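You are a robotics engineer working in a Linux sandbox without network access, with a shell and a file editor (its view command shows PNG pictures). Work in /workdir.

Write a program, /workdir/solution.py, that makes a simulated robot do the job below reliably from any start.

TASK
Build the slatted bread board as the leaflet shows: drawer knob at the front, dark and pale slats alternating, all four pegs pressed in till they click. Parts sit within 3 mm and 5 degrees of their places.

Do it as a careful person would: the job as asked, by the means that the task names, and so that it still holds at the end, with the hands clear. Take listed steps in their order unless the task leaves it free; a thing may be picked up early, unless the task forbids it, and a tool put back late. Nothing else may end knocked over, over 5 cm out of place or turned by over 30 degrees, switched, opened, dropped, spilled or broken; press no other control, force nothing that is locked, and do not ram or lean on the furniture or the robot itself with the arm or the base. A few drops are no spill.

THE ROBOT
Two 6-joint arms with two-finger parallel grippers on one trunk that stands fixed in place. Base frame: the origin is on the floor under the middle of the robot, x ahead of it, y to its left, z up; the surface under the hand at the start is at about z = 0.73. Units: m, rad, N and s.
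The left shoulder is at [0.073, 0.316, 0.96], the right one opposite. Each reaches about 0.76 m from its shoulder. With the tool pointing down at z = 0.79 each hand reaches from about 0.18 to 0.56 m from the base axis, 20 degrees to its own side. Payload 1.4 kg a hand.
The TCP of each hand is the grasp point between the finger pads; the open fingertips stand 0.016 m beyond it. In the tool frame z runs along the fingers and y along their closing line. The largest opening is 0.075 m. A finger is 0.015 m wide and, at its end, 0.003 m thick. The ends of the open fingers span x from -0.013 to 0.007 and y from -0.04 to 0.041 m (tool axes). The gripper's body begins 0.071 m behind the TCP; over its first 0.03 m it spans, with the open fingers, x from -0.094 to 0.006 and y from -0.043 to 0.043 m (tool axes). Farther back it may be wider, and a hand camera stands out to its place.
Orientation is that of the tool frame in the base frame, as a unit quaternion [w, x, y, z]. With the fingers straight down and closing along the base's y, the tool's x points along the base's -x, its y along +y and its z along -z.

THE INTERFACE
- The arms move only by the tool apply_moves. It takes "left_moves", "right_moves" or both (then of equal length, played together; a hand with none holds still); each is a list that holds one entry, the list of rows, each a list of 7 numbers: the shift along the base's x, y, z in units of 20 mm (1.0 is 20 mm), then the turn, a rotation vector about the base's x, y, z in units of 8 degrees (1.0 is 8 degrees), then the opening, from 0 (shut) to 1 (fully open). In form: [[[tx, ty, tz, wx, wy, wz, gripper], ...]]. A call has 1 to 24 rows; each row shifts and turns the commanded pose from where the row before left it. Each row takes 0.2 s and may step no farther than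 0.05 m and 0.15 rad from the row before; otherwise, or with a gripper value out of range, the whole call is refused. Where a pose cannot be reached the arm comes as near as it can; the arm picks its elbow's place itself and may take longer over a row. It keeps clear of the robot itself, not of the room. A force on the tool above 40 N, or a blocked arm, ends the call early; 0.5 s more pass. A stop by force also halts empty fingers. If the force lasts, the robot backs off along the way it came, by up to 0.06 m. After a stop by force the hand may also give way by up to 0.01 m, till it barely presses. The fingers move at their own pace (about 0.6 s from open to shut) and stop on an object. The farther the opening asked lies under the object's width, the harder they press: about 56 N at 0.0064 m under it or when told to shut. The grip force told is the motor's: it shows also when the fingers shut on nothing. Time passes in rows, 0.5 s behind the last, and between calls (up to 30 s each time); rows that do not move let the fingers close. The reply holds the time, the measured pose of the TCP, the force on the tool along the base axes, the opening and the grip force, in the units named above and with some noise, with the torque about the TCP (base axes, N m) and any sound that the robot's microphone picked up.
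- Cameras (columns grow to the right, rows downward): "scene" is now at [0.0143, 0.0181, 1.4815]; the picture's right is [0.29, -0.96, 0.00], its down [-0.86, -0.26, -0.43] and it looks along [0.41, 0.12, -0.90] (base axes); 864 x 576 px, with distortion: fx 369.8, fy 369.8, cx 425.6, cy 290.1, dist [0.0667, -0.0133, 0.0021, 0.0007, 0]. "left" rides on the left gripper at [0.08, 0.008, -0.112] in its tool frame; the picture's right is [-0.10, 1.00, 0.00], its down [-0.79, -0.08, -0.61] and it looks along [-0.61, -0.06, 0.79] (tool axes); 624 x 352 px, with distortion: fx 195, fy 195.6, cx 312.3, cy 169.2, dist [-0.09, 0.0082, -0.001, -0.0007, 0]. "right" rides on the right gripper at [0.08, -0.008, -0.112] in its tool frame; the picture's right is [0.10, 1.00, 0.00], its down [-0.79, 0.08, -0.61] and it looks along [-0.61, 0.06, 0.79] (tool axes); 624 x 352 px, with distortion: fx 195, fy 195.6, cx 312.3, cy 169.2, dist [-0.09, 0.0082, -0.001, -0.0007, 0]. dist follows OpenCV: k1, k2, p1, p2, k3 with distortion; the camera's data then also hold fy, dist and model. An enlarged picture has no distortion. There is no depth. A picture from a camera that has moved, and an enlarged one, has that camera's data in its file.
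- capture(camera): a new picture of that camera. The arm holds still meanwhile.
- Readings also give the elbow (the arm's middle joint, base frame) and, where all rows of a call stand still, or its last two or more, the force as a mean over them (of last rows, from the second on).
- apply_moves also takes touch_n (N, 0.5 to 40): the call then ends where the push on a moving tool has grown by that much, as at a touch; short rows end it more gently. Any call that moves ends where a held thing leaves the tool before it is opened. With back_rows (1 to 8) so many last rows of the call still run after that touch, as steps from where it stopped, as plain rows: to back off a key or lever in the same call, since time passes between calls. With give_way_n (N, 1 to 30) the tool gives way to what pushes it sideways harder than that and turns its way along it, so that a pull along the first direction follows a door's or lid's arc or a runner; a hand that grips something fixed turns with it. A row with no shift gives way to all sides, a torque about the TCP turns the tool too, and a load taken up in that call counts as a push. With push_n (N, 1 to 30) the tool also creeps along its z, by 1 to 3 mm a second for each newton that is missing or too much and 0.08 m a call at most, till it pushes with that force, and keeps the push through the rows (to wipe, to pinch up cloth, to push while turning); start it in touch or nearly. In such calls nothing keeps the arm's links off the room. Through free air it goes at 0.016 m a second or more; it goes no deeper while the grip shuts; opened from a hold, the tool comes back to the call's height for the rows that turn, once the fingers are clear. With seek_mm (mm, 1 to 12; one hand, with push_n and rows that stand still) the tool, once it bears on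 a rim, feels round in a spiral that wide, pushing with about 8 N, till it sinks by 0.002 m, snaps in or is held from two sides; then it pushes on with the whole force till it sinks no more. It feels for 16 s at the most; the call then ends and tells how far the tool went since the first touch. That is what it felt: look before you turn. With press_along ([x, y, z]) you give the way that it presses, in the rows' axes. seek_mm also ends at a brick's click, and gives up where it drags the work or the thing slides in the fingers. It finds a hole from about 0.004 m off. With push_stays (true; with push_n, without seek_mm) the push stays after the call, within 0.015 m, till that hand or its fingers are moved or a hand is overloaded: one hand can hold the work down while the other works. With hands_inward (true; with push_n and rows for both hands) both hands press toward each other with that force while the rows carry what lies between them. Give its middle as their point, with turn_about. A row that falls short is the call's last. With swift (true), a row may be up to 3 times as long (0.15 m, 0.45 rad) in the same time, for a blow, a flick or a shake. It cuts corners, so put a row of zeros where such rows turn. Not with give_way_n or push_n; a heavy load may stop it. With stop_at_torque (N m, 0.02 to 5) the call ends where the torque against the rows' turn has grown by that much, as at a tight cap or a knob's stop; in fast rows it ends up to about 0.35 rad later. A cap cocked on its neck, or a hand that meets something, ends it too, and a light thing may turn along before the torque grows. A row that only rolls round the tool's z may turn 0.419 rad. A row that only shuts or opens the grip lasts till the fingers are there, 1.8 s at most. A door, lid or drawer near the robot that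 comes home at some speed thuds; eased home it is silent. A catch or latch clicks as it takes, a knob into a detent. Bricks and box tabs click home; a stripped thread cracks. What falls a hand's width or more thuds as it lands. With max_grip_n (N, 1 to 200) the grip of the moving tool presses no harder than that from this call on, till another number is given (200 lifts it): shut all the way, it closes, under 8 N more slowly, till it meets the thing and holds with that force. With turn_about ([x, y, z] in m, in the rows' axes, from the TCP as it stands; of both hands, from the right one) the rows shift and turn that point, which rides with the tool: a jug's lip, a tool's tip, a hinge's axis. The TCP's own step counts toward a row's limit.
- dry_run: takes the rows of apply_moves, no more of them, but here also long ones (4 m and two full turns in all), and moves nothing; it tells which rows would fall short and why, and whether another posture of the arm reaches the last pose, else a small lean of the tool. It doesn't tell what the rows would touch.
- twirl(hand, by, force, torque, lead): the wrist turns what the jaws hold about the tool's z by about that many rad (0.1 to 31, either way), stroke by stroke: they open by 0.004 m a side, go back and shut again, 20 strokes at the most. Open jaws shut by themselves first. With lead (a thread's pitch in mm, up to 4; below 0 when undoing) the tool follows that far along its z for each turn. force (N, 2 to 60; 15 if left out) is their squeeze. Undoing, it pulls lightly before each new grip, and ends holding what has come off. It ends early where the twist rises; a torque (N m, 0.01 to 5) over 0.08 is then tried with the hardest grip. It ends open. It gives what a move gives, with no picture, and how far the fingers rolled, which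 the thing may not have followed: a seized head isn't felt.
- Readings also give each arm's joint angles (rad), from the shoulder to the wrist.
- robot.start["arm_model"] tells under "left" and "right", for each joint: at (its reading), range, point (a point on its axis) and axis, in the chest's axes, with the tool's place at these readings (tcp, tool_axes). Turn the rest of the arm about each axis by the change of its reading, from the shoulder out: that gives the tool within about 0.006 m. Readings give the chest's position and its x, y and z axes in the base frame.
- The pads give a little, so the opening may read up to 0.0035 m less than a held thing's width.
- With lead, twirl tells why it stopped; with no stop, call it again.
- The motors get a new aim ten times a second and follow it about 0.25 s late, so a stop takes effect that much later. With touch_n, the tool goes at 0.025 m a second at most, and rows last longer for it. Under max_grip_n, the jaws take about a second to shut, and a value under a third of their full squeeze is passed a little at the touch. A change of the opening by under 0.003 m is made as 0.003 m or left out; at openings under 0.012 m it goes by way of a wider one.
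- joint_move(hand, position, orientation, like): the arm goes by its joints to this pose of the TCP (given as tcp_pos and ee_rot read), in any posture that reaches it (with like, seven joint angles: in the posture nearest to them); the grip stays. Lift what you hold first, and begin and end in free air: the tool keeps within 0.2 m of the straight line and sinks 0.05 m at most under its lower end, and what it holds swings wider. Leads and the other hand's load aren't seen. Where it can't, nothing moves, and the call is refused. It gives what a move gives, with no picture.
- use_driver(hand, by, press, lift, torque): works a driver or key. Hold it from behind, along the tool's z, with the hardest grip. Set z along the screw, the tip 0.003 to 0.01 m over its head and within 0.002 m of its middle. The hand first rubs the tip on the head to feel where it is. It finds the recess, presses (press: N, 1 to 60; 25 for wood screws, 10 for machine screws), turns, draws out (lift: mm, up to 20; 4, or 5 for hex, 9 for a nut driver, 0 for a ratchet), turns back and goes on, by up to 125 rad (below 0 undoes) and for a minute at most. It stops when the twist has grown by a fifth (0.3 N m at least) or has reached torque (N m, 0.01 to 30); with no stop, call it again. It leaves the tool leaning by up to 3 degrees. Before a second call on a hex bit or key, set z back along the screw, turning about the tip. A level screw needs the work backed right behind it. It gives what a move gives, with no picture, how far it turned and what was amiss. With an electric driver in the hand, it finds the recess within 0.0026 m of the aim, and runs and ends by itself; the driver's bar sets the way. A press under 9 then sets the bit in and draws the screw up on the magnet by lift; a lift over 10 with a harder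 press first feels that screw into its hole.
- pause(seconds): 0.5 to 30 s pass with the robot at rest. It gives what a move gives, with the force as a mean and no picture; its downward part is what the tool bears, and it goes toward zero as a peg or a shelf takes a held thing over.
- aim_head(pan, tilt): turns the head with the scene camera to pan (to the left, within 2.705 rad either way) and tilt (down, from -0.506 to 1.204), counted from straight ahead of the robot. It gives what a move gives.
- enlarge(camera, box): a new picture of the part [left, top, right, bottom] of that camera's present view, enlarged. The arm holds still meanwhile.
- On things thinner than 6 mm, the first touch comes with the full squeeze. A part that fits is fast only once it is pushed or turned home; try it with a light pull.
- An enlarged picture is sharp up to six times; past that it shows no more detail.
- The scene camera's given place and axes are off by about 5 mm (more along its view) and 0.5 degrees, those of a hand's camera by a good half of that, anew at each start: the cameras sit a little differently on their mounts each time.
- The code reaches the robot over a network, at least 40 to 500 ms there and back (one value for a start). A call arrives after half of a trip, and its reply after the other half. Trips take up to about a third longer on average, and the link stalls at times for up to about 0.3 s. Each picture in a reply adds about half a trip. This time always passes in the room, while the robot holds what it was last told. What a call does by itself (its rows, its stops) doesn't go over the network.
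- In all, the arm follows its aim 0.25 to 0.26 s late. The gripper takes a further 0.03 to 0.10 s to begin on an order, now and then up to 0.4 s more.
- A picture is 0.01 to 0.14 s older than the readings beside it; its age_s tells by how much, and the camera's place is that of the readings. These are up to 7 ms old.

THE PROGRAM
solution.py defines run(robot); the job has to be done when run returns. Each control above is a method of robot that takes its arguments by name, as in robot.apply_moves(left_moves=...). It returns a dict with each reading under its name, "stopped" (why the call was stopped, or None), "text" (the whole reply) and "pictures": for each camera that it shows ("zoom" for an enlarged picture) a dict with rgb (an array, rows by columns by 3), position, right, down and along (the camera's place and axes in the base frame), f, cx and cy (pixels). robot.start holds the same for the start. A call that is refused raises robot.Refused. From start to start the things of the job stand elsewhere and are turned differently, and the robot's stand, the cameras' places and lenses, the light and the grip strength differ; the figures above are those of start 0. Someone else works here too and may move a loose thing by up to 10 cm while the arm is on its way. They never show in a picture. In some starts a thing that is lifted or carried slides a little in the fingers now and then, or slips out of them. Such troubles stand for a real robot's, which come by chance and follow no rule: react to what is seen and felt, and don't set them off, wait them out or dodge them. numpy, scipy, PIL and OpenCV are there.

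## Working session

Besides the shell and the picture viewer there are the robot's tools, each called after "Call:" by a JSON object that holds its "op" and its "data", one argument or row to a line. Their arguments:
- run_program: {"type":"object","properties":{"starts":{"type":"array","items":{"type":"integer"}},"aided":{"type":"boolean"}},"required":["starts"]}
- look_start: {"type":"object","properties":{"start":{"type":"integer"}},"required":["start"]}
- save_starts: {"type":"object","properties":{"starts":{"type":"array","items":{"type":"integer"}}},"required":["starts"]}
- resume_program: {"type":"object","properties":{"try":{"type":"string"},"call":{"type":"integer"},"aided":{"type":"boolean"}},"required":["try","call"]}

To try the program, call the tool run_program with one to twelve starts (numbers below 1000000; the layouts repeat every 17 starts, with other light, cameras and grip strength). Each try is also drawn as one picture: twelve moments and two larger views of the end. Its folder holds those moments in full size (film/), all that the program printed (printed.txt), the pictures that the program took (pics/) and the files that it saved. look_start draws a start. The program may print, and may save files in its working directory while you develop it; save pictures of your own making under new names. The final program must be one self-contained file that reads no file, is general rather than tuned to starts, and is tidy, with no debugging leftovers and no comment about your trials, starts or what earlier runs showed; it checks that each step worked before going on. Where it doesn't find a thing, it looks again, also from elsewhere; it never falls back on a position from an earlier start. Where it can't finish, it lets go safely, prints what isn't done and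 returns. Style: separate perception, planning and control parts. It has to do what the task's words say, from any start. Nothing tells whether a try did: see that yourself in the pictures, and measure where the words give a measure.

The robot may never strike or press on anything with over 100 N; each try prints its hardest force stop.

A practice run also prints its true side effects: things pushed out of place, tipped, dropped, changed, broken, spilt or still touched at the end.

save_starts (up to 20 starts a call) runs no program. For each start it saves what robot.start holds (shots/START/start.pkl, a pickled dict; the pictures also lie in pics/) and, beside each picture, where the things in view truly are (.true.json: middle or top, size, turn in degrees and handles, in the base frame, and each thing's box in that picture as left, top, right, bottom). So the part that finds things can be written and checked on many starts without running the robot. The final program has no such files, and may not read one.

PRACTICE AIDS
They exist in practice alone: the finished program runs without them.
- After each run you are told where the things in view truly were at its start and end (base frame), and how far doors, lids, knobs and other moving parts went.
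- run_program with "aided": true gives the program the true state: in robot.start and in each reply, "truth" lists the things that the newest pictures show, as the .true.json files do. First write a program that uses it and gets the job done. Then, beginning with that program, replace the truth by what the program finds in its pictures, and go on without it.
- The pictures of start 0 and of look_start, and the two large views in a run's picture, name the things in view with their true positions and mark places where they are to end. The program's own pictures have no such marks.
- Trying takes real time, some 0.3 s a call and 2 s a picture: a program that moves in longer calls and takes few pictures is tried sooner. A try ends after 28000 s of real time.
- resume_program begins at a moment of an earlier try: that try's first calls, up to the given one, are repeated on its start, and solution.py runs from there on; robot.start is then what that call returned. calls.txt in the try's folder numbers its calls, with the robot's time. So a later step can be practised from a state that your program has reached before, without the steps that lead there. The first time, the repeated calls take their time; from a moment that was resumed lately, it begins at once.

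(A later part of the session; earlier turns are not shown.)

```bash
cd /workdir && cat src/60_skills.py
```

```text
# ---------------------------------------------------------------------------
# Control: taking, fitting, sliding and pressing parts
# ---------------------------------------------------------------------------

PARKING = {"left": (0.45, -0.5, 1.45, 1.25, 0, 0), "right": (0, -0.5, 1.45, 1.25, 0, 0)}
TOOL_DOWN = turn(y=np.pi)
DOWNWARD = np.r_[-UP, 0, 0, 0]
CARRIED = spread((0.4, 0.3, 0.8), (0.4, 0.9, 0.4))
PIVOTED = spread((1, 0.4, 0.6), (0.3, 2.5, 0.3))
PRESSES = (12, 17, 20, 20, 22, 22, 24, 24, 26, 26, 26, 26)  # N
# Where a peg feels for the rail's hole under the keeper, along the base's x and y
PECKS = np.array([(0.3, 0), (0.3, 0), (1.7, 0), (-1.1, 0), (0.3, 1.3), (0.3, -1.3), (0.3, 0), (3, 0), (-2.5, 0),
                  (1.5, 1.2), (-1, -1.2), (1.5, -1.2), (-1, 1.2), (4.5, 0), (-4, 0)]) * MM
POISE, PEG_PLAY = 4.5 * MM, 0.5 * MM
PEG_DRAG = 6  # N; more is felt only where a peg stands on a rim

# A gate is a rim that a part has to pass, with ways through it (best first) and the height under
# which the part is through (both heights in mm over its seat). Each stage of a way gives the place
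# of the part's lowest corner (mm across, along and over the rim), how far the part is tipped toward
# that corner (degrees along and across) and how far it is swung about its middle. The corner
# goes in first and slides up to the walls, which then guide the rest.
Gate = namedtuple("Gate", "rim ways through sides", defaults=[(1,)])
END_FIRST = [(0, -2.5, 2, 2.5, 0, 0), (0, -2.5, -6, 2.5, 0, 0), (0, 2.5, -6, 2.5, 0, 0),
             (0, 2.5, -7, 0, 0, 0), (0, 0.5, -11, 0, 0, 0)]
RIM_FIRST = [(-2.2, 0, 1.5, 0, 14, 0), (-2.2, 0, -3, 0, 14, 0), (3.5, 0, -3, 0, 14, 0),
             (3.5, 2, -3.5, 0, 12, 0), (3.5, -2, -4, 0, 9, 0), (2.5, 1.5, -4.5, 0, 5, 0),
             (1.5, -1, -5, 0, 2, 0), (0, 0, -7.5, 0, 0, 0)]


def corner_first(inset, roll):
    return [(-inset, -3, 1.5, 3, roll, 0), (-inset, -3, -4, 3, roll, 0), (2.5 - inset, 4.5, -4.5, 3, roll, 0),
            (0.5 - inset, 3, -4, -0.3, roll, 0), (3.5, 2.5, -4.3, -0.3, roll, 0), (3.5, 2.5, -4.5, 0, 18, 0),
            (3.5, 2.5, -5.2, 0, 14, 1.2), (3.5, 2.5, -6.2, 0, 11, -1.2), (3, 2, -7.5, 0, 7, 1.2),
            (3, 2, -8, 0, 3, -1.2), (1, 1, -9, 0, 0, 0), (0, 0, -13.5, 0, 0, 0)]


def front_first(roll):
    return [(3, -4, 3, 4, roll, 0), (3, -4, -8, 4, roll, 0), (3, 5, -8, 4, roll, 0),
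            (3, 3.5, -9, 0, roll, 0), (3, 1, -21, 0, roll, 0), (3, 0, -20, 0, 0, 0)]


def straight(top, depth):
    return [(0, 0, top, 0, 0, 0), (0, 0, -depth, 0, 0, 0)]


PEG_SET = 30
HOLD_OFF = 14 * MM
ONTO_DOWELS = Gate(DOWEL_HEIGHT, [straight(1.5, DOWEL_HEIGHT + 1.5)], 2.5)
INTO_NOTCHES = Gate(NOTCH_DEPTH, [corner_first(4.5, 28), corner_first(3, 20)], 2.3, (1, -1))
GATES = {
    "rail": [ONTO_DOWELS],
    "back": [Gate(RAIL_HEIGHT, [END_FIRST], RAIL_HEIGHT - 6.5), ONTO_DOWELS],
    "drawer": [Gate(RAIL_HEIGHT, [front_first(roll) for roll in (5, 2.5, 0)], RAIL_HEIGHT - 8, (-1,)),
               Gate(0, [straight(1.5, 2)], 4)],
    "dark": [INTO_NOTCHES],
    "pale": [INTO_NOTCHES],
    "keeper": [Gate(0, [straight(5, 0)], 7)],
}
THROUGH_KEEPER = Gate(KEEPER_TOP - PEG_SET, [RIM_FIRST], KEEPER_TOP - PEG_SET - 3.8)
INTO_HOLDER = Gate(HOLDER_HEIGHT - 12, [RIM_FIRST], HOLDER_HEIGHT - 12 - 3.8)

# One gate on a part's way, with the body that has the gate and the part's seat in that body's frame
Leg = namedtuple("Leg", "host seat gate")


def ends_of(part):
    """The middles of the two ends of a part's underside, or a peg's tip, in its own frame."""
    if part.kind == "peg":
        return np.zeros((1, 3))
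    low, high = part.shape.bounds
    along = np.abs(GRIPS[part.kind].site[:3, 1]) * (high - low) / 2
    return (low + high) / 2 * (1, 1, 0) + np.array([-along, along])


def miss_of(part, goal):
    """How far a part's ends are from their places at a goal, in the room's axes."""
    return carry(part.T, ends_of(part)) - carry(goal, ends_of(part))


class Skills:
    def __init__(self, hands, table, eyes, planner):
        self.hands, self.table, self.eyes, self.planner = hands, table, eyes, planner
        self.attempt = None

    def travel(self, hand, goal):
        hand.follow(self.planner.route(hand, goal))

    def park(self, hand):
        if not hand.parked:
            self.travel(hand, hand.model.true(hand.model.kinematics.forward(np.array(PARKING[hand.side]))))
            hand.parked = True

    def engage(self, hand):
        """Clears the other arm away, and trues this one up if that is still to do."""
        for other in self.hands:
            if other is not hand:
                self.park(other)
        if hand.calibrated:
            return
        side = 1 if hand.side == "left" else -1
        x, y, _ = self.table.base.centre
        hand.opening = FULL_OPENING
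        for shift, z, yaw in ((0.05, 0.87, 0), (0.1, 0.85, -50)):
            goal = flat_pose(min(x - 0.07, 0.42), y + side * shift, z, side * yaw * DEG) @ TOOL_DOWN
            while hand.model.room(goal) < 0.1:
                goal = shifted(goal, 0.01 * unit(hand.model.kinematics.foot - goal[:3, 3]) * (1, 1, 0))
            self.travel(hand, goal)
            self.eyes.look(hand)
            if not hand.calibrated and self.eyes.find_fingers(hand):
                hand.calibrated = True
                self.eyes.look(hand)

    def withdraw(self, hand):
        """From wherever a step was broken off: puts back what the hand holds, and parks it."""
        if hand.parked:
            return
        hand.relax()
        if not hand.load and hand.opening == 0 and hand.width > 3 * MM:
            hand.set_opening(min(hand.width + 6 * MM, FULL_OPENING))
        if hand.frame.T[2, 3] < TABLE_Z + 0.12:
            hand.play(paced([hand.aim, shifted(hand.aim, UP * 35 * MM)], 12 * MM))
        if hand.load:
            self.put_down(hand, self.planner.rest_for(hand))
        self.park(hand)

    def release(self, hand):
        """The last resort: lowers the load onto whatever is under it, and lets go."""
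        part = hand.load
        if not part:
            return
        others = [b for b in self.table.obstacles() if b is not part]
        points = carry(part.T, SKINS[part.kind])
        drop = (points[:, 2] - heights(others, points[:, :2])).min()
        hand.trace([shifted(hand.aim, UP * -max(drop, 0))])
        self.let_go(hand, None)

    def search(self, kind):
        """Looks over the table from above the mats and the board, till a loose part of a kind is found."""
        table = self.table
        places = [body.centre for body in table.of_kind("mat", "base")]
        for (x, y, _), heading in itertools.product(places, (70, -70)):
            T = flat_pose(min(x, 0.45), y, 0.9, heading * DEG) @ TOOL_DOWN
            hand = max(self.hands, key=lambda h: h.model.room(T))
            if hand.model.room(T) > 0:
                self.engage(hand)
                self.travel(hand, T)
                self.eyes.search(hand)
                if table.loose(kind):
                    return
        raise Setback("no %s was found" % kind)

    # -- taking -------------------------------------------------------------

    def grip(self, move):
        """Looks at a part from above it, goes down round it and shuts the fingers."""
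        hand, part, planner, eyes = move.hand, move.part, self.planner, self.eyes
        self.engage(hand)
        T = planner.rolled(part, move.grasp, move.roll)
        self.attempt = hand, T
        hand.opening = planner.opening_for(part, T, move.width) or move.width + LETTING_GO
        self.travel(hand, shifted(T, UP * HOVER))
        low = part.corners[:, 2].max() + 5 * MM - carry(T, (0, 0, TIP))[2]
        subject = part.chain()[-1]
        level = subject.trusted and (subject.kind == "peg" or np.abs(subject.T[2, :3]).max() > 0.9999)
        for height, shift in ((low, 3 if subject.trusted else 4), (0, 1)):
            view = eyes.look(hand)
            doubt = leeway(subject, shift, 0.6 * shift) if level else spread(shift, 0.6 * shift)
            if not eyes.find_part(hand, view, subject, doubt, () if level else eyes.tiles):
                part.misses += 1
                raise Setback("the %s isn't where it was" % part.kind)
            if height:
                eyes.mind_neighbours(hand, view)
            T = planner.rolled(part, move.grasp, move.roll)
            hand.go(shifted(T, UP * height), 12 * MM)
        hand.settle(T, PADS[None, :3, 3], 1.2 * MM, 2)
        hand.set_opening(0.0)
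        note("shut", hand.width / MM, offset(T, hand.frame.T) / spread(1, 1))
        if not -3.5 * MM < hand.width - move.width < 2.5 * MM:
            part.misses += 1
            raise Setback("the fingers missed the %s" % part.kind)
        part.misses, part.trusted = 0, True

    def take(self, move):
        hand, part = move.hand, move.part
        self.grip(move)
        part.ride_on(hand.frame)
        part.local = self.squared(part, move.grasp)
        hand.load, hand.load_width = part, move.width
        start = hand.aim
        free = shifted(start, UP * (32 if part.kind == "peg" else 10) * MM)
        hand.follow([[start, free], [free, shifted(start, UP * HOVER)]], 14 * MM)
        doubt = spread((2, 0.6, 1.2), (1 + abs(move.roll) / 3, 1.2, 0.6))
        self.eyes.find_load(hand, [self.eyes.look(hand)], doubt)

    @staticmethod
    def squared(part, grasp):
        """A part's pose in the hand once the pads have squared it up."""
        change = offset(PADS, part.local @ grasp @ PADS)
        if part.kind == "peg":
            change[3:] = 0
        return PADS @ nudge(change * (1, 0, 1, 0, 1, 0)) @ inverse(PADS) @ inverse(grasp)

    # -- putting ------------------------------------------------------------

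    def bring(self, hand, T, tolerance, tries):
        """Holds the load at a pose in free air."""
        part = hand.load
        hand.settle(T @ inverse(part.local), carry(part.local, ends_of(part)), tolerance, tries)

    def lead(self, hand, poses, step=3 * MM):
        hand.trace([T @ inverse(hand.load.local) for T in poses], step)

    def let_go(self, hand, parent):
        part = hand.load
        part.ride_on(parent)
        hand.load = None
        hand.set_opening(hand.load_width + LETTING_GO)
        rise = max(part.corners[:, 2].max() + 8 * MM - carry(hand.frame.T, (0, 0, TIP))[2], 15 * MM)
        hand.go(shifted(hand.aim, UP * rise), 10 * MM)
        return part

    def put_down(self, hand, rest):
        part = hand.load
        self.attempt = hand, rest @ inverse(part.local)
        if part.kind == "peg" and rest[2, 2] > 0.9:
            return self.put_in_holder(hand, rest)
        above = shifted(rest, UP * 22 * MM)
        self.travel(hand, above @ inverse(part.local))
        self.eyes.find_load(hand, [self.eyes.look(hand)], CARRIED)
        self.bring(hand, above, 1.5 * MM, 2)
        down = shifted(rest, UP * -2 * MM) @ inverse(part.local)
        hand.play(paced([hand.aim, down], 5 * MM, ease=False), touch_n=10)
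        self.let_go(hand, None).put(rest)

    def put_in_holder(self, hand, rest):
        holder = self.table.nearest("holder", rest[:3, 3])
        self.insert(hand, [Leg(holder, pose(UP * 12 * MM, inverse(holder.T) @ rest), INTO_HOLDER)])
        self.let_go(hand, None).put(rest)

    def put_in(self, hand, seat):
        """Fits the load to the board and lets go of it."""
        part, base = hand.load, self.table.base
        self.attempt = hand, base.T @ seat @ inverse(part.local)
        if part.kind == "peg":
            self.set_peg(hand, seat)
        else:
            self.insert(hand, [Leg(base, seat, gate) for gate in GATES[part.kind]])
        self.let_go(hand, base)
        part.local = seat.copy()
        if part.kind == "peg":
            self.eyes.find_depth(part, [self.eyes.look(hand, without=[part])], hand.bodies)

    def set_peg(self, hand, seat):
        """Leads a peg through the keeper, which lies loose and slides with it, into the rail."""
        keeper = self.table.nearest("keeper", (self.table.base.T @ seat)[:3, 3])
        over_hole = inverse(keeper.local) @ seat
        over_hole[:2, 3] = 0, np.sign(over_hole[1, 3]) * HOLE_Y * MM
        leg = Leg(keeper, over_hole, THROUGH_KEEPER)
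        keeper.trusted = False
        try:
            self.insert(hand, [leg], lambda: self.peck(hand, leg, seat))
        finally:
            keeper.trusted = True
        far_hole = carry(keeper.local, -over_hole[:3, 3] * (1, 1, 0))
        along = (seat[:3, 3] - far_hole) * np.sign(over_hole[1, 3])
        keeper.local = flat_pose(*seat[:2, 3], RAIL_TOP * MM, np.arctan2(-along[0], along[1])) @ pose(
            -over_hole[:3, 3] * (1, 1, 0))

    def peck(self, hand, leg, seat):
        """With a peg in the keeper's hole: draws that over the rail's, and dips till the peg sinks.

        The keeper shows where the peg is better than the peg does, since its height is known.
        """
        peg, keeper, goal = hand.load, leg.host, self.table.base.T @ seat
        axes, rail_top = self.table.base.T[:2, :2], (RAIL_TOP - PEG_SET) * MM
        pinned = any(abs(b.local[0, 3] - seat[0, 3]) < 10 * MM for b in self.table.board() if b.kind == "peg")
        aim, gaps, play = pose((*peg.T[:2, 3], goal[2, 3] + rail_top + POISE), goal), [], np.zeros(2)
        for aside in PECKS:
            self.bring(hand, aim, MM, 2)
            for _ in range(2):
                from_above = self.sight(hand, keeper, True)[1:]
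                gaps.append((keeper.T @ leg.seat - peg.T)[:2, 3])
                if np.linalg.norm(gaps[0]) > 7 * MM or np.linalg.norm(gaps[-1] - gaps[0]) > 4 * MM:
                    return False
                self.eyes.refit(hand, from_above, keeper)
                hole, before = (keeper.local @ leg.seat - seat)[:2, 3], peg.T[:2, 3]
                step = axes @ ((aside - hole - play) * (1, 0.3 if pinned else 1))
                note("peck", aside / MM, "hole", hole / MM, "gap", gaps[-1] / MM, "play", play / MM)
                if np.linalg.norm(step) < 0.7 * MM:
                    break
                aim[:2, 3] = before + step
                self.bring(hand, aim, 0.5 * MM, 3)
                play = play + (peg.T[:2, 3] - before) @ axes
                play *= PEG_PLAY / max(np.linalg.norm(play), PEG_PLAY)
            if self.dip(hand) and self.is_below(hand, goal, rail_top - 2 * MM):
                self.lead(hand, [pose((*peg.T[:2, 3], goal[2, 3] - MM), goal)])
                return True
            level = goal[2, 3] + rail_top
            aim[2, 3] = np.clip(peg.T[2, 3], level - 2.5 * MM, level + 2.5 * MM) + POISE
        return False

    def dip(self, hand):
        """Lowers a peg in short steps while it follows; harder pushes would swing it in the fingers."""
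        heights = []
        for step in (4, 2.5, 2.5, 2.5):
            hand.trace([shifted(hand.aim, UP * -step * MM)], 2.5 * MM)
            heights.append(hand.load.T[2, 3])
            lag = heights[-1] - heights[0] + 2.2 * MM * (len(heights) - 1)
            note("dip", (hand.load.T[:3, 3] - self.table.base.T[:3, 3]) @ self.table.base.T[:3, :3] / MM, lag / MM, hand.reply[hand.side + "_wrist_force"])
            if lag > 1.6 * MM or hand.upthrust > 2 * PEG_DRAG:
                return False
        return True

    def insert(self, hand, legs, finish=lambda: True):
        """Brings the load through its gates to its seat, with a fresh start if it bears on a rim."""
        part, first = hand.load, legs[0]
        for attempt in range(4):
            ways = [self.way_in(hand, leg, attempt if leg is first else 0) for leg in legs]
            self.line_up(hand, first, ways[0], attempt > 0)
            if all(self.pass_gate(hand, *pair, attempt) for pair in zip(legs, ways)) and finish():
                return
            height = miss_of(part, first.host.T @ first.seat)[:, 2].min()
            hand.trace([shifted(hand.aim, UP * ((first.gate.rim + 17) * MM - height))], 6 * MM)
        raise Setback("the %s didn't go in" % part.kind)

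    def way_in(self, hand, leg, attempt):
        """The load's poses at the stages of a gate, in the seat's frame.

        The end at the hand's camera goes first. Later attempts take another corner and a wider sweep.
        """
        part, grasp, goal = hand.load, inverse(hand.load.local), leg.host.T @ leg.seat
        ways = np.array(leg.gate.ways, float) * np.r_[np.full(2, 1.4 if attempt > 1 else 1), 1, 1, 1, 1]
        if part.kind == "peg":
            heading = np.arctan2(-grasp[0, 1], grasp[1, 1])
            corners = [(turn(z=heading + k * np.pi / 2), np.array([4 * MM, 0, 0]), 1, 1) for k in (0, 2, 1, 3)]
        else:
            axes = pose(R=GRIPS[part.kind].site)
            half = np.abs(carry(inverse(axes), part.shape.corners)).max(0)
            end = np.sign(carry(inverse(part.T @ axes), hand.camera.T[:3, 3])[1])
            corners = [(axes, half * (side, end, 0), side, end) for side in leg.gate.sides]
        options = []
        for k, rank in itertools.product(range(len(corners)), range(len(ways))):
            axes, corner, side, end = corners[k]
            way = np.array([axes @ pose(corner + np.array([side * across, end * along, leg.gate.rim + up]) * MM)
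                            @ turn(x=-end * pitch * DEG) @ turn(y=side * roll * DEG) @ pose(-corner)
                            @ turn(z=swing * DEG) @ inverse(axes)
                            for across, along, up, pitch, roll, swing in ways[rank]])
            tools = goal @ np.array([shifted(way[0], UP * HOLD_OFF), *way]) @ grasp
            room = hand.model.room(tools).min()
            fits = room > 0 and self.planner.clear(tools[len(tools) // 3], hand.load_width, [part])
            outward, _, upward = tools[0, :3, 2]
            merit = (min(room, 0.15) - 0.06 * (k > 1) - 0.1 * rank - 0.03 * upward
                     - 0.04 * outward * (len(leg.gate.sides) > 1))
            options.append((fits and room > 0.05, fits, merit, way))
        options.sort(key=lambda option: option[:3], reverse=True)
        return options[attempt % max(sum(option[0] for option in options), 1)][-1]

    def line_up(self, hand, leg, way, again):
        """Holds the load over its first gate and measures both from there."""
        part = hand.load
        T = shifted(leg.host.T @ leg.seat @ way[0], UP * HOLD_OFF)
        if np.linalg.norm(offset(part.T, T)[:3]) < 40 * MM and miss_of(part, T)[:, 2].min() > -5 * MM and (
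                np.linalg.norm(offset(part.T, T)[3:]) < 35 * DEG):
            hand.go(T @ inverse(part.local), 15 * MM)
        else:
            self.travel(hand, T @ inverse(part.local))
        self.gauge(hand, self.sight(hand, leg.host, False), 6 * MM * (again and part.kind != "peg"))

    def sight(self, hand, host, close):
        """Measures what the load is to go into; gives the hand's picture and, if it is of use, the scene's."""
        part, base, eyes, box = hand.load, self.table.base, self.eyes, WIDE_VIEW
        if close:
            ends = carry(part.T, ends_of(part))
            near = ends[np.linalg.norm(ends - hand.camera.T[:3, 3], axis=1).argmin()]
            if part.kind == "drawer":
                near = near + part.T[:3, :3] @ (0, -0.08, 0)
            around = np.array(list(itertools.product((-0.02, 0.02), (-0.02, 0.02), (-0.015, 0.015))))
            box = eyes.close_box(hand, np.vstack([near + around, hand.frame.T[:3, 3]]))
        view, found = eyes.look(hand, box), True
        if host is base or (base in host.chain() and not close):
            found = eyes.find_part(hand, view, base, leeway(base, 0.7, 0.15) if close else leeway(base, 2, 0.5))
        from_above = eyes.second_view(hand)
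        if not (found or from_above):
            raise Setback("the base isn't where it was")
        if host is not base and not any(eyes.find_part(hand, view, host, leeway(host, *doubt))
                                        for doubt in ((2, 0.5), (6, 2.5))):
            raise Setback("the %s isn't where it was" % host.kind)
        return [view] + from_above

    def gauge(self, hand, views, slid=0.0):
        """Measures the load, which may have slid along itself."""
        kind = hand.load.kind
        if not self.eyes.find_load(hand, views, CARRIED * (2 if kind == "peg" else 1) + (slid, 0, 0, 0, 0, 0)):
            raise Setback("the %s has shifted in the fingers" % kind)

    def pass_gate(self, hand, leg, way, attempt):
        """Leads the load through a gate; at a plain one it also feels about for the opening."""
        part, (host, seat, gate) = hand.load, leg
        self.bring(hand, shifted(host.T @ seat @ way[0], UP * 2.5 * MM), 1.2 * MM, 2)
        self.gauge(hand, self.sight(hand, host, True))
        way = host.T @ seat @ way
        self.bring(hand, way[0], 0.6 * MM, 3)
        note("aimed", miss_of(part, way[0]) / MM)
        self.lead(hand, way[1:], 2.5 * MM)
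        if part.kind == "peg" and hand.upthrust > PEG_DRAG + 2 * attempt:
            note("blocked", hand.upthrust)
            return False
        through = (gate.through + 0.3 * attempt) * MM
        if self.is_below(hand, host.T @ seat, through):
            return True
        if len(way) > 2 or not gate.rim:
            return False
        touching = shifted(way[0], UP * -4.5 * MM)
        middle = carry(touching, ends_of(part)).mean(0)
        self.lead(hand, [pose(middle + radius * np.array([np.cos(a), np.sin(a), 0]))
                         @ turn(z=radius / 0.15 * np.sin(2.5 * a)) @ pose(-middle) @ touching
                         for a, radius in zip(np.arange(36) * np.pi / 3, np.linspace(1.5, 4.5, 36) * MM)]
                  + [touching, way[-1]], 5 * MM)
        return self.is_below(hand, host.T @ seat, through)

    def is_below(self, hand, goal, height):
        """Whether the load is seen to have sunk to some height over a goal.

        The soft arm's readings hide much of a blockage, and a bar pivots between the pads:
        so it is judged by a picture, and near the grip.
        """
        part = hand.load
        note("felt", miss_of(part, goal) / MM)
        view, held, points = self.eyes.look(hand, bent=True), part.local, np.zeros((1, 3))
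        if part.kind in ("drawer", "dark", "pale"):
            self.eyes.find_load(hand, [view], PIVOTED)
            if miss_of(part, goal)[:, 2].max() > height + 3 * MM:
                note("pivoted", miss_of(part, goal) / MM)
                return False
            part.local = held
        if part.kind != "peg":
            along, gripped = GRIPS[part.kind].site[:3, 1], (inverse(part.local) @ PADS)[:3, 3]
            points = np.array([gripped - 0.04 * along, gripped + 0.04 * along, points[0]])
        miss = carry(part.T, points) - carry(goal, points)
        note("gate", height / MM, miss / MM)
        return miss[:, 2].max() < height and np.linalg.norm(miss[:, :2], axis=1).max() < 8 * MM

    # -- sliding and pressing -------------------------------------------------

    def slide(self, move, body, goal, tolerance):
        """Grips a part and slides the body that it belongs to over what it rests on.

        The soft arm is led by the pull that the step before took, but never leans on the body.
        """
        hand, kinematics, pads = move.hand, move.hand.model.kinematics, PADS[:3, 3]
        self.grip(move)
        level, hold = body.T[2, 3], inverse(body.T) @ hand.frame.T
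        gripped, way = carry(hold, pads) * (1, 1, 0), offset(body.T, goal)
        for _ in range(int(np.linalg.norm(way[:2]) / (12 * MM) + abs(way[5]) / (5 * DEG)) + 14):
            pull = kinematics.wrench(hand.frame.T, hand.aim, pads)
            note("slid", way / spread(1, 1), pull[:3], pull[3:] * 10, hand.reply[hand.side + "_wrist_force"])
            if np.linalg.norm(way[:2]) + 0.1 * abs(way[5]) < tolerance:
                break
            if np.abs(offset(hand.frame.T, hand.aim)[3:]).max() > 22 * DEG:
                raise Setback("the %s doesn't slide" % body.kind)
            pull[2] = -1.5
            share = 1 / max(np.linalg.norm(way[:2]) / (12 * MM) + abs(way[5]) / (5 * DEG), 1)
            hand.trace([kinematics.aim_for(between(body.T, goal, share) @ hold, pull, pads)], 6 * MM)
            x, y, _ = carry(hand.frame.T, pads)
            body.put(flat_pose(x, y, level, yaw_of(hand.frame.T @ inverse(hold))) @ pose(-gripped))
            way = offset(body.T, goal)
        hand.trace([shifted(body.T @ hold, UP * -MM)])
        hand.set_opening(move.width + 2 * LETTING_GO)
        hand.go(shifted(hand.aim, UP * HOVER), 15 * MM)

    def press(self, peg):
        """Presses a peg's head with the shut fingertips till it clicks; tells if it did.

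        A peg that leans jams, so the fingertips are watched and steered to stay over its hole.
        """
        base, eyes = self.table.base, self.eyes
        peg.local[2, 3] = PEG_SET * MM
        hand, T = self.planner.press_for(peg)
        self.attempt, hold = (hand, T), inverse(peg.T) @ T
        self.engage(hand)
        hand.opening = 0.0
        self.travel(hand, shifted(T, UP * 25 * MM))
        for height in (11 * MM, 6 * MM):
            eyes.find_part(hand, eyes.look(hand, without=[peg]), base, leeway(base, 2, 0.5))
            hand.settle(shifted(peg.T @ hold, UP * height), FINGERTIP[None], 0.8 * MM, 3)
        T, aside, depth = peg.T @ hold, np.zeros(2), PEG_SET * MM
        head = carry(T, FINGERTIP)
        note("press", hand.side, hand.model.kinematics.joints(T))
        hand.play([hand.aim] * 12, push_n=4, press_along=[0, 0, -1])
        for force in PRESSES:
            felt = carry(hand.frame.T, FINGERTIP) - head
            eyes.look(hand, without=[peg], bent=True)
            seen = carry(hand.frame.T, FINGERTIP) - head
            note("pressing", force, "felt", felt / MM, "seen", seen / MM, "aside", aside / MM, hand.reply[hand.side + "_wrist_force"])
            if np.linalg.norm(seen[:2]) > 8 * MM:
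                break
            aside, depth = np.clip(aside - 1.5 * seen[:2], -12 * MM, 12 * MM), PEG_SET * MM + seen[2]
            touching = shifted(T, (*aside, felt[2]))
            hand.trace([hand.model.kinematics.aim_for(touching, force * DOWNWARD, FINGERTIP)], 4 * MM)
            if hand.heard_click():
                depth = PEG_Z * MM
                break
        hand.relax()
        hand.go(shifted(hand.aim, UP * 25 * MM), 10 * MM)
        peg.local[2, 3] = depth
        if depth < (PEG_Z + 1) * MM:
            return True
        hand.mishaps.append(T)
        return False
```

```bash
cd /workdir && cat src/70_job.py; cat dev/tail.py; cat build.sh; cat dev/t102.py
```

```text
# ---------------------------------------------------------------------------
# The job
# ---------------------------------------------------------------------------

# seats: the poses, in the base's frame, in which a part may be left at this place
Place = namedtuple("Place", "name kind seats")


def place(name, kind, xyz, yaws):
    return Place(name, kind, np.array([flat_pose(*np.array(xyz) * MM, yaw * DEG) for yaw in yaws]))


SIDES = (("right", 1), ("left", -1))
STEPS = [
    [place(side + " rail", "rail", (s * RAIL_X, 0, BASE_TOP), [90 + 90 * s]) for side, s in SIDES],
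    [place("back rail", "back", (0, BACK_Y, BASE_TOP), (90, -90))],
    [place("drawer", "drawer", (0, -0.4, BASE_TOP), [0])],
    [place("dark slat %d" % (k + 4), "dark", (0, k * NOTCH_PITCH, SLAT_Z), (90, -90)) for k in (3, 1, -1, -3)],
    [place("pale slat %d" % (k + 4), "pale", (0, k * NOTCH_PITCH, SLAT_Z), (90, -90)) for k in (2, 0, -2)],
    [place(side + " keeper", "keeper", (s * RAIL_X, 0, RAIL_TOP), (0, 180)) for side, s in SIDES],
    [place("%s %s peg" % (end, side), "peg", (s * RAIL_X, e * HOLE_Y, PEG_SET), range(0, 360, 10))
     for end, e in (("back", 1), ("front", -1)) for side, s in SIDES],
]
# Parts that nothing locates, and between which bounds their ends may be seen, in mm along the base's x and y.
# Rails confine the drawer on three sides, and the pegs draw a keeper into its place.
SLIDING = {"drawer": ((-3.5, -1.9), (3.5, 3.8)), "keeper": ((-5.5, -5.5), (5.5, 5.5))}
HEAD_AIMS = ((0.15, 1.1), (0.0, 1.0), (0.35, 1.0), (0.15, 1.2))
PATIENCE, MOST_SETBACKS = 7, 40


def note(*words):
    pass


class Job:
    def __init__(self, robot):
        self.robot = robot
        self.hands = [Hand(robot, side) for side in ("left", "right")]
        self.table = Table()
        self.eyes = Eyes(robot, self.hands, self.table)
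        self.planner = Planner(self.hands, self.table)
        self.skills = Skills(self.hands, self.table, self.eyes, self.planner)
        self.head_aims, self.trouble, self.tows = itertools.cycle(HEAD_AIMS), None, 0
        self.done, self.checked, self.clicked = {}, set(), set()

    def open_places(self, step):
        return [spot for spot in step if spot.name not in self.done]

    # -- keeping track --------------------------------------------------------

    def take_stock(self):
        """Clears the hands away and brings the model of the table up to date."""
        for hand in self.hands:
            self.skills.withdraw(hand)
        if self.table.base is None:
            self.eyes.aim_head(*next(self.head_aims))
            if not self.eyes.first_survey():
                raise Setback("the mats or the base weren't found")
        else:
            if not self.eyes.view_table(whole=True):
                raise Setback("the board wasn't found")
            self.check_parts()
            self.eyes.survey()
            for spot in next(filter(None, map(self.open_places, STEPS)), ()):
                self.recognise(spot)
            for part in self.table.of_kind(*GRIPS):
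                part.trusted = part.kind in SLIDING or not self.table.is_astray(part)
        self.table.bound()

    def inspect(self):
        for hand in self.hands:
            self.skills.park(hand)
        self.skills.attempt = None
        if not (self.eyes.view_table(whole=False) and self.check_parts()):
            raise Setback("a part isn't in its place")

    def check_parts(self):
        """Measures the parts that are new or could have moved; those out of place count as loose again."""
        all_well = True
        for spot in itertools.chain(*STEPS):
            part = self.done.get(spot.name)
            if part is None or (spot.name in self.checked and part.kind not in ("peg", *SLIDING)):
                continue
            if self.is_seated(part, spot):
                self.checked.add(spot.name)
                continue
            all_well = False
            del self.done[spot.name]
            self.checked.discard(spot.name)
            self.clicked.discard(spot.name)
            part.ride_on(None)
        return all_well

    def is_seated(self, part, spot):
        known = spot.name in self.checked
        if part.kind == "peg":
            share = self.eyes.find_depth(part, self.eyes.tiles)
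            return share > (0.25 if known else 0.45) and part.local[2, 3] < (RAIL_TOP - 4) * MM
        before, unmoved = part.local, self.eyes.support_for(part)
        share = self.eyes.stray_of(part)
        if share < 0.5 or (known and unmoved > share - 0.1):
            part.local = before
            return known and unmoved > 0.3
        seat, miss = self.nearest_seat(part, spot)
        if part.kind in SLIDING:
            low, high = np.array(SLIDING[part.kind]) * MM
            return ((miss[:, :2] > low) & (miss[:, :2] < high)).all()
        seen, part.local = part.local, seat.copy()
        if np.abs(miss).max() < 2.5 * MM or self.eyes.support_for(part) > share - 0.1:
            return True
        part.local = seen
        return False

    def nearest_seat(self, part, spot):
        """The seat that a part is nearest to, and how far its ends are off along the base's axes."""
        base = self.table.base.T
        return min(((seat, miss_of(part, base @ seat) @ base[:3, :3]) for seat in spot.seats),
                   key=lambda pair: np.abs(pair[1]).max())

    def recognise(self, spot):
        """A part that was lost on its way may have come to sit in its place."""
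        table = self.table
        if spot.kind == "peg" and len(table.of_kind("peg")) < KIT["peg"]:
            peg = Body("peg", spot.seats[0], table.base)
            table.bodies.append(peg)
            if self.eyes.find_depth(peg, self.eyes.tiles) < 0.55:
                table.bodies.remove(peg)
            elif peg.local[2, 3] < (RAIL_TOP - 4) * MM:
                self.done[spot.name] = peg
            else:
                peg.ride_on(None)
        for part in table.loose(spot.kind) if spot.kind != "peg" else ():
            if np.abs(self.nearest_seat(part, spot)[1]).max() < 1.8 * MM:
                part.ride_on(table.base)
                self.done[spot.name] = part

    # -- building ---------------------------------------------------------------

    def parts_for(self, spots):
        """The loose parts to choose from; one that lies on the board has to be cleared first."""
        table, kind = self.table, spots[0].kind
        if not table.loose(kind):
            self.skills.search(kind)
        parts = sorted(table.loose(kind), key=lambda b: b.centre[0])
        astray = list(filter(table.is_astray, parts))
        there = (table.base.T @ spots[0].seats[0])[:3, 3]
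        return [min(astray, key=lambda b: np.linalg.norm(b.centre - there))] if astray else parts

    def fill(self, spots):
        """Takes a part to one of these places, or to where it can be taken better."""
        table, planner, skills = self.table, self.planner, self.skills
        parts = self.parts_for(spots)
        if spots[0].kind in SLIDING and self.slide_home(parts[0], spots[0]):
            return
        options = [(planner.move_for(parts, table.base.T @ s.seats), s) for s in spots]
        options = [option for option in options if option[0]]
        if not options:
            raise Setback("no way was found to fit the " + spots[0].name)
        move, spot = max(options, key=lambda option: option[0].cost)
        hand, part = move.hand, move.part
        note("MOVE", spot.name, hand.side, move.cost, move.roll, move.rest is not None, "w", move.width / MM, "p", angle_between(-move.grasp[:3, 2], UP) / DEG)
        skills.take(move)
        goals = table.base.T @ spot.seats if move.rest is None else move.rest[None]
        k = planner.goal_for(hand, goals)
        if k is None:
            skills.put_down(hand, planner.rest_for(hand))
        elif move.rest is not None:
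            skills.put_down(hand, move.rest)
        else:
            skills.put_in(hand, spot.seats[k])
            self.done[spot.name] = part

    def slide_home(self, part, spot):
        """Slides a part that lies flat close by its place; tells if it is such a one."""
        goal = self.table.base.T @ self.nearest_seat(part, spot)[0]
        near = (np.abs(offset(goal, part.T)) < spread((20, 40, 2), (1.5, 1.5, 12))).all()
        move = near and self.planner.direct(part, goal[None])
        if move:
            note("SLIDE", spot.name, offset(goal, part.T) / spread(1, 1))
            self.skills.slide(move, part, goal, 1.2 * MM)
            part.ride_on(self.table.base)
            self.done[spot.name] = part
        return bool(move)

    def draw_board_near(self):
        """Slides the board toward the robot, by a rail, till both arms can work on all of it."""
        table, base = self.table, self.table.base
        mats = table.of_kind("mat")
        front = min(mat.corners[:, 0].min() for mat in mats)
        heading = np.mean([yaw_of(mat.T) for mat in mats])
        middle = np.mean([mat.T[:2, 3] for mat in mats], 0)
        x = max(0.39, front + 0.085)
        goal = flat_pose(x, middle[1] + (x - middle[0]) * np.tan(heading), TABLE_Z, heading - np.pi / 2)
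        way = offset(base.T, goal)
        if abs(way[1]) < 15 * MM * (1 + self.tows) and abs(way[5]) < 7 * DEG * (1 + self.tows):
            return
        moves = (self.planner.direct(rail, (goal @ rail.local)[None], TOWING_GRASPS)
                 for rail in table.of_kind("rail"))
        move = min(filter(None, moves), key=lambda m: m.cost, default=None)
        if move:
            note("DRAG", move.hand.side, move.cost, way / spread(1, 1))
            self.checked.clear()
            self.tows += 1
            self.skills.slide(move, base, goal, 9 * MM)
            self.inspect()

    def build(self):
        for number, step in enumerate(STEPS):
            if all(spot.name in self.checked for spot in step):
                continue
            if number == 1 and self.open_places(step):
                self.draw_board_near()
            for _ in range(3 * len(step)):
                spots = self.open_places(step)
                if spots:
                    self.fill(spots if number == 0 else spots[:1])
            if self.open_places(step):
                raise Setback("a part couldn't be brought to its place")
            self.inspect()
        for spot in STEPS[-1]:
            if spot.name not in self.clicked and self.skills.press(self.done[spot.name]):
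                self.clicked.add(spot.name)
        self.inspect()
        if len(self.clicked) < len(STEPS[-1]):
            raise Setback("a peg didn't click")

    def work(self):
        """Builds on till the board is done, or setbacks come with no progress between them."""
        best, in_a_row = 0, 0
        for _ in range(MOST_SETBACKS):
            try:
                self.take_stock()
                self.build()
                return True
            except (Setback, self.robot.Refused) as setback:
                note("SETBACK", setback)
                self.trouble = setback
            if self.skills.attempt:
                hand, T = self.skills.attempt
                hand.mishaps.append(T)
                self.skills.attempt = None
            progress = len(self.done) + len(self.checked) + len(self.clicked)
            best, in_a_row = max(best, progress), 1 if progress > best else in_a_row + 1
            if in_a_row == PATIENCE:
                break
        return False

    def give_up(self):
        for hand in self.hands:
            for step in (self.skills.withdraw, self.skills.release, self.skills.withdraw):
                try:
                    step(hand)
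                except (Setback, self.robot.Refused):
                    continue
        left = [spot.name for spot in itertools.chain(*STEPS) if spot.name not in self.checked]
        left += ["pressing the " + spot.name for spot in STEPS[-1] if spot.name not in self.clicked]
        print("Stopped, because %s. Not done: %s." % (self.trouble, ", ".join(left) or "the last check"))


def run(robot):
    job = Job(robot)
    if job.work():
        print("The bread board is built, and all four pegs have clicked.")
    else:
        job.give_up()


# ======================= development only =======================
import pickle, time, traceback
np.set_printoptions(precision=1, suppress=True, linewidth=200)
LIMIT = 5400; _T0 = time.time(); _LOG = []; _NOTES = open("notes.txt", "w"); _CLOCK = [0.0]


def note(*words):
    text = " ".join("%.2f" % w if isinstance(w, float) else str(np.array(w).ravel()) if isinstance(w, (np.ndarray, list, tuple)) else str(w) for w in words)
    _NOTES.write("%d %.0f %s\n" % (len(_LOG), _CLOCK[0], text)); _NOTES.flush()


class Recorder:
    def __init__(self, robot):
        self.robot, self.start, self.Refused = robot, robot.start, robot.Refused

    def __getattr__(self, name):
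        def call(**kw):
            if time.time() - _T0 > LIMIT: raise RuntimeError('dev time limit')
            reply = getattr(self.robot, name)(**kw)
            _LOG.append((name, kw, reply)); _CLOCK[0] = reply.get("time_s", _CLOCK[0])
            if reply.get("stopped"): note("STOP", reply["stopped"][:90])
            if reply.get("heard"): note("SOUND", reply["heard"])
            if "out of reach" in reply["text"]: note("REACH")
            return reply
        return call


def run(robot):
    rec = Recorder(robot); t0 = time.time(); job = None
    try:
        job = Job(rec)
        DEV(job)
    except Exception:
        note(traceback.format_exc()); print(traceback.format_exc()[-200:])
    finally:
        pickle.dump((robot.start, _LOG), open("log.pkl", "wb"))
        print("done", len(job.done), "clicked", len(job.clicked), "real %.0f" % (time.time() - t0))


def DEV(job):
    if not job.work(): job.give_up()

PATIENCE = 4
#!/bin/bash
# usage: build.sh [dev [extra.py]]
cd /workdir
if [ "$1" = dev ]; then cat src/*.py dev/tail.py $2 > solution.py
else cat src/*.py | python3 dev/strip.py > solution.py; fi
python3 -c "compile(open('/workdir/solution.py').read(),'s','exec')"
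from snaplib import *
ims=[]
for run,k,kind in (('016_start105',42,'rail'),('016_start105',103,'rail'),('015_start74',124,'back')):
    s=snap(run,'survey',k); t=s.table
    lost=[b for b in t.loose(kind)]
    lost=min(lost,key=lambda b:Fit(s.tiles,t.bodies,{b:leeway(b,2,1)},[b]).refine(4*MM,*FINE).support()[0]); t.bodies.remove(lost)
    plan=PlanView(s.tiles,*t.area); fig=FIGURES[kind]; z=TABLE_Z+(fig.height+8)*MM
    c=plan.clutter(z,t.obstacles())
    size = int(np.linalg.norm(np.ptp(SHAPES[kind].corners, axis=0)) / MM / 4) * 2 + 14
    m=plan.matches(c,fig.inside,size,np.array(fig.yaws)*DEG,4); print(run,k,true_centre(s,lost),np.array(m)/(MM,MM,DEG))
    ims.append(cv2.cvtColor((c[::-1,::-1]*255).astype(np.uint8),cv2.COLOR_GRAY2BGR))
cv2.imwrite('../tmp/a.png',grid(ims,2))
```

```bash
cd /workdir && cat tmp/snap105.txt; ps aux | grep snap.py | head -2; cat dev/snap.py dev/snaplib.py dev/lib.py; ls snaps | grep -v pk_ | tail -20; df -h /workdir | tail -1
```

```text
agent     1453  0.0  0.0   4320  2672 ?        S    22:44   0:00 grep snap.py
# snapshots of the whole job just before chosen methods of a logged run (replayed with the run's own code)
import os,sys,pickle,copy,types
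os.environ.setdefault('OMP_NUM_THREADS','1'); os.environ.setdefault('OPENBLAS_NUM_THREADS','1')
run=sys.argv[1]
src=open(f'/workdir/runs/{run}/solution.py').read()
body,tail=src.split('# ======================= development only')
lib=types.ModuleType('lib'); sys.modules['lib']=lib
exec(compile(body,'run','exec'),lib.__dict__)
for line in tail.split('\n'):
    if line.startswith(('PATIENCE','del STEPS')): exec(line,lib.__dict__)
class Stop(BaseException): pass
class Replay:
    Refused=KeyError
    def __init__(s): s.start,s.L=pickle.load(open(f'/workdir/runs/{run}/log.pkl','rb')); s.k=0
    def __getattr__(s,name):
        if name.startswith('__'): raise AttributeError(name)
        def call(**kw):
            if s.k>=min(len(s.L),int(os.environ.get("MAXK",9999))): raise Stop()
            n,_,r=s.L[s.k]; s.k+=1
            if n!=name: print('diverged at',s.k,n,name); raise Stop()
            return r
        return call
    def __deepcopy__(s,memo): return None
lib.Shape.__deepcopy__=lambda s,memo:s
def view_copy(s,memo):
    v=lib.View.__new__(lib.View); v.__dict__.update(s.__dict__); v.frame=copy.deepcopy(s.frame,memo); v.image=None; return v
lib.View.__deepcopy__=view_copy
def hand_copy(s,memo):
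    v=lib.Hand.__new__(lib.Hand); memo[id(s)]=v
    for k,x in s.__dict__.items(): v.__dict__[k]=x if k=='lens' else None if k in('robot','reply') else copy.deepcopy(x,memo)
    return v
lib.Hand.__deepcopy__=hand_copy
r=Replay(); job=lib.Job(r); out=[]
def hook(cls,name):
    f=getattr(cls,name)
    def g(self,*a,**k):
        e=job.eyes
        out.append((r.k,name,copy.deepcopy(dict(table=job.table,hands=job.hands,tiles=e.tiles,scene=e.scene,done=job.done,checked=job.checked,args=a,kw=k,view=getattr(job,'last',None)))))
        return f(self,*a,**k)
    setattr(cls,name,g)
pic=lib.Hand.picture
def picture(s,*a,**k): job.last=pic(s,*a,**k); return job.last
lib.Hand.picture=picture
for cls,names in ((lib.Eyes,'find_part find_load find_depth survey follow_board mind_neighbours'),(lib.Planner,'goal_for move_for route'),(lib.Skills,'way_in pass_gate is_below grip let_go')):
    for n in names.split():
        if hasattr(cls,n): hook(cls,n)
try:
    if not job.work(): job.give_up()
except Stop: pass
pickle.dump(out,open(f'/workdir/snaps/{run}.pkl','wb')); print(run,len(out),r.k,len(r.L))
from lib import *
import lib,copy,functools
Shape.__deepcopy__=lambda s,memo:s
class Old:
    def __new__(cls,*a): o=object.__new__(cls); o.t=a; return o
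class U(pickle.Unpickler):
    def find_class(s,m,n):
        if m=='lib': return lib.__dict__.get(n,Old)
        return super().find_class(m,n)
def lit(v):
    if isinstance(v,(list,tuple)): return [lit(x) for x in v]
    if isinstance(v,View) and v.image is None: v.image=cv2.GaussianBlur(v.rgb.astype(np.float32),(0,0),0.7)
    return v
class Snap: pass
def snaps(run,tag=None,calls=None):
    for k,name,d in U(open(f'/workdir/snaps/{run}.pkl','rb')).load():
        if (tag and name not in tag.split()) or (calls and k not in calls): continue
        s=Snap(); s.__dict__.update(d); s.k,s.tag,s.run=k,name,run
        for v in [s.view,*s.args,*s.tiles]: lit(v)
        for b in s.table.bodies:
            if b.kind in SHAPES: b.shape=SHAPES[b.kind]
        s.eyes=Eyes(None,s.hands,s.table); s.eyes.tiles,s.eyes.scene=s.tiles,s.scene
        s.planner=Planner(s.hands,s.table); s.skills=Skills(s.hands,s.table,s.eyes,s.planner)
        yield s
def snap(run,tag,k): return next(snaps(run,tag,[k]))
def say(*w): print('  ',*[np.round(x,2) if isinstance(x,(float,np.ndarray,tuple)) else x for x in w])
def label(im,t): cv2.putText(im,t,(5,18),0,0.5,(0,0,0),3); cv2.putText(im,t,(5,18),0,0.5,(0,255,255),1); return im
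R10=['010_start%d'%s for s in (1,3,6,7,8,9,11,14,15,16)]
R11=['011_start%d'%s for s in (17,18,19,21,22,23,25,29,30,31,33)]
NAME={v:k for k,v in KIND.items()}
@functools.lru_cache(2)
def truths(run):
    f=f'/workdir/snaps/{run}.truth'
    if not os.path.exists(f):
        S,L=pickle.load(open(f'/workdir/runs/{run}/log.pkl','rb'))
        pickle.dump([r.get('truth',[]) for r in [S]+[x[2] for x in L]],open(f,'wb'))
    return pickle.load(open(f,'rb'))
def true_base(run,k):
    T=truths(run)
    for j in sorted(range(len(T)),key=lambda j:(j>k)*1000+abs(j-k)):
        for t in T[j]:
            if 'base' in t['name']: return t
def true_centre(s,part):
    """true centre of the like thing nearest to part, in the model's room frame (anchored on the base)"""
    B=true_base(s.run,s.k); b=s.table.base.T
    yaw=yaw_of(b); dy=(B['yaw']*DEG-yaw+np.pi/2)%np.pi-np.pi/2
    dy=0 if abs(dy)<1.2*DEG else dy
    M=flat_pose(*b[:2,3],TABLE_Z,-dy)@inverse(flat_pose(*B['centre'][:2],TABLE_Z,0))
    c=[(carry(M,t['centre']),t) for t in truths(s.run)[s.k] if t['name']==NAME[part.kind]]
    return min(c,key=lambda x:np.linalg.norm(x[0]-part.centre),default=(None,None))
def error(s,part):
    c,t=true_centre(s,part)
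    if c is None: return None
    R=part.T[:3,:3] if part.kind!='peg' else np.eye(3)
    return np.r_[(part.centre-c)@R/MM,np.degrees(np.arccos(np.clip(part.T[2,2],-1,1)))-t['tilt']]
import glob,os,pickle,json,time,sys
os.environ.setdefault('OMP_NUM_THREADS','1'); os.environ.setdefault('OPENBLAS_NUM_THREADS','1')
for _f in sorted(glob.glob('/workdir/src/*.py')): exec(compile(open(_f).read(),_f,'exec'))
np.set_printoptions(precision=2,suppress=True,linewidth=170)
def draw(fit,k=0,sc=2):
    e=fit.edges[k]; im=cv2.resize(e.view.rgb[:,:,::-1],None,fx=sc,fy=sc,interpolation=cv2.INTER_CUBIC)
    d,w=e.peaks(); mv=e.linearise([])[0]
    ok=((np.abs(d-mv[:,None])<2.2*e.noise[:,None])&(w>0.3)).any(1)
    for uv,o in zip(e.uv+mv[:,None]*e.normal,ok):
        cv2.circle(im,tuple(np.round(((uv+0.5)*sc-0.5)*8).astype(int)),10,(0,255,0) if o else (255,0,255),-1,cv2.LINE_AA,3)
    return im
def grid(ims,nc):
    h=max(i.shape[0] for i in ims); w=max(i.shape[1] for i in ims)
    ims=[np.pad(i,((0,h-i.shape[0]),(0,w-i.shape[1]),(0,0))) for i in ims]
    while len(ims)%nc: ims.append(np.zeros_like(ims[0]))
    return np.vstack([np.hstack(ims[i:i+nc]) for i in range(0,len(ims),nc)])
KIND={'bread board base':'base','notched rail':'rail','back rail':'back','crumb drawer':'drawer','dark slat':'dark','pale slat':'pale','keeper strip':'keeper','locking peg':'peg'}
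def truth_bodies(truth):
    out=[]
    for t in truth:
        k=KIND[t['name']]
        if t['tilt']>1: continue
        a=t['yaw']*DEG+(np.pi/2 if k in('back','dark','pale') else 0)
        T=flat_pose(t['centre'][0],t['centre'][1],t['foot_top_z'][0],a)
        if k=='drawer': T=T@pose((0,0.0195,0))
        out.append(Body(k,T))
    return out
def six(v): return np.r_[v[:3]*1e3,v[3:]/DEG]
def undist(p):
    K=np.array([[p['f'],0,p['cx']],[0,p['fy'],p['cy']],[0,0,1]]); K2=K.copy(); K2[1,1]=p['f']
    return dict(p,rgb=cv2.undistort(p['rgb'],K,np.array(p['dist'],float),None,K2))
def survey_tiles(tiles,verbose=True):
    cam=Frame(camera_pose(tiles[0])); views=[View(p,cam) for p in tiles]
    area=(0.15,-0.56),(0.72,0.70); B=[]; F=Finder(PlanView(views,*area),B); t=time.time()
    F.find('mat',2,0.35); F.find('base',1,0.45)
    free={cam:spread(5,0.5)}; free.update({b:leeway(b,5,2) for b in B})
    f=Fit(views,B,free).refine(5*MM,3*MM,1.9*MM)
    F.plan=PlanView(views,*area); F.find_kit()
    free={cam:spread(5,0.5)}; free.update({b:leeway(b,5,2) for b in B})
    f=Fit(views,B,free).refine(3*MM,1.9*MM)
    if verbose:
        print('time',time.time()-t,F.plan.mat_hue,six(f.strayed()[:6]))
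        for b in B: print(b.kind,b.centre*1e3,round(yaw_of(b.T)/DEG,1),round(angle_between(b.T[:3,2],UP)/DEG,1),np.round(f.support([b]),2))
    return cam,views,B,f
def compare(B,truth):
    out=[]
    for t in truth:
        c=[b for b in B if b.kind==KIND[t['name']]]
        if not c: out.append((t['name'],None)); continue
        b=min(c,key=lambda b:np.linalg.norm(b.centre-t['centre'])); out.append((t['name'],(b.centre-t['centre'])*1e3))
    return out
def wire(view,bodies,sc=2,im=None,col=(0,255,255)):
    if im is None: im=cv2.resize(view.rgb[:,:,::-1],None,fx=sc,fy=sc,interpolation=cv2.INTER_CUBIC)
    for b in bodies:
        pts,_=outline_points(view,b,3)
        if not len(pts): continue
        W=carry(b.T,pts); ok=view.shows(W); uv,d=view.project(W[ok])
        if not len(uv): continue
        met=cast(view.frame.T[:3,3],view.rays(uv),bodies)[0]
        for p in uv[met>d-0.002]: cv2.circle(im,tuple(np.round(((p+0.5)*sc-0.5)*8).astype(int)),5,col,-1,cv2.LINE_AA,3)
    return im
fb_012_start38.pkl
fb_012_start39.pkl
fb_012_start41.pkl
fb_012_start43.pkl
fb_012_start44.pkl
fb_012_start45.pkl
fb_012_start47.pkl
fb_012_start50.pkl
fb_013_start51.pkl
fb_013_start52.pkl
fb_013_start54.pkl
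fb_013_start55.pkl
fb_013_start56.pkl
fb_013_start57.pkl
fb_013_start59.pkl
fb_013_start60.pkl
fb_013_start63.pkl
fb_013_start64.pkl
fb_013_start65.pkl
fb_013_start66.pkl
/dev/vda        252G   28G   54G  34% /
```

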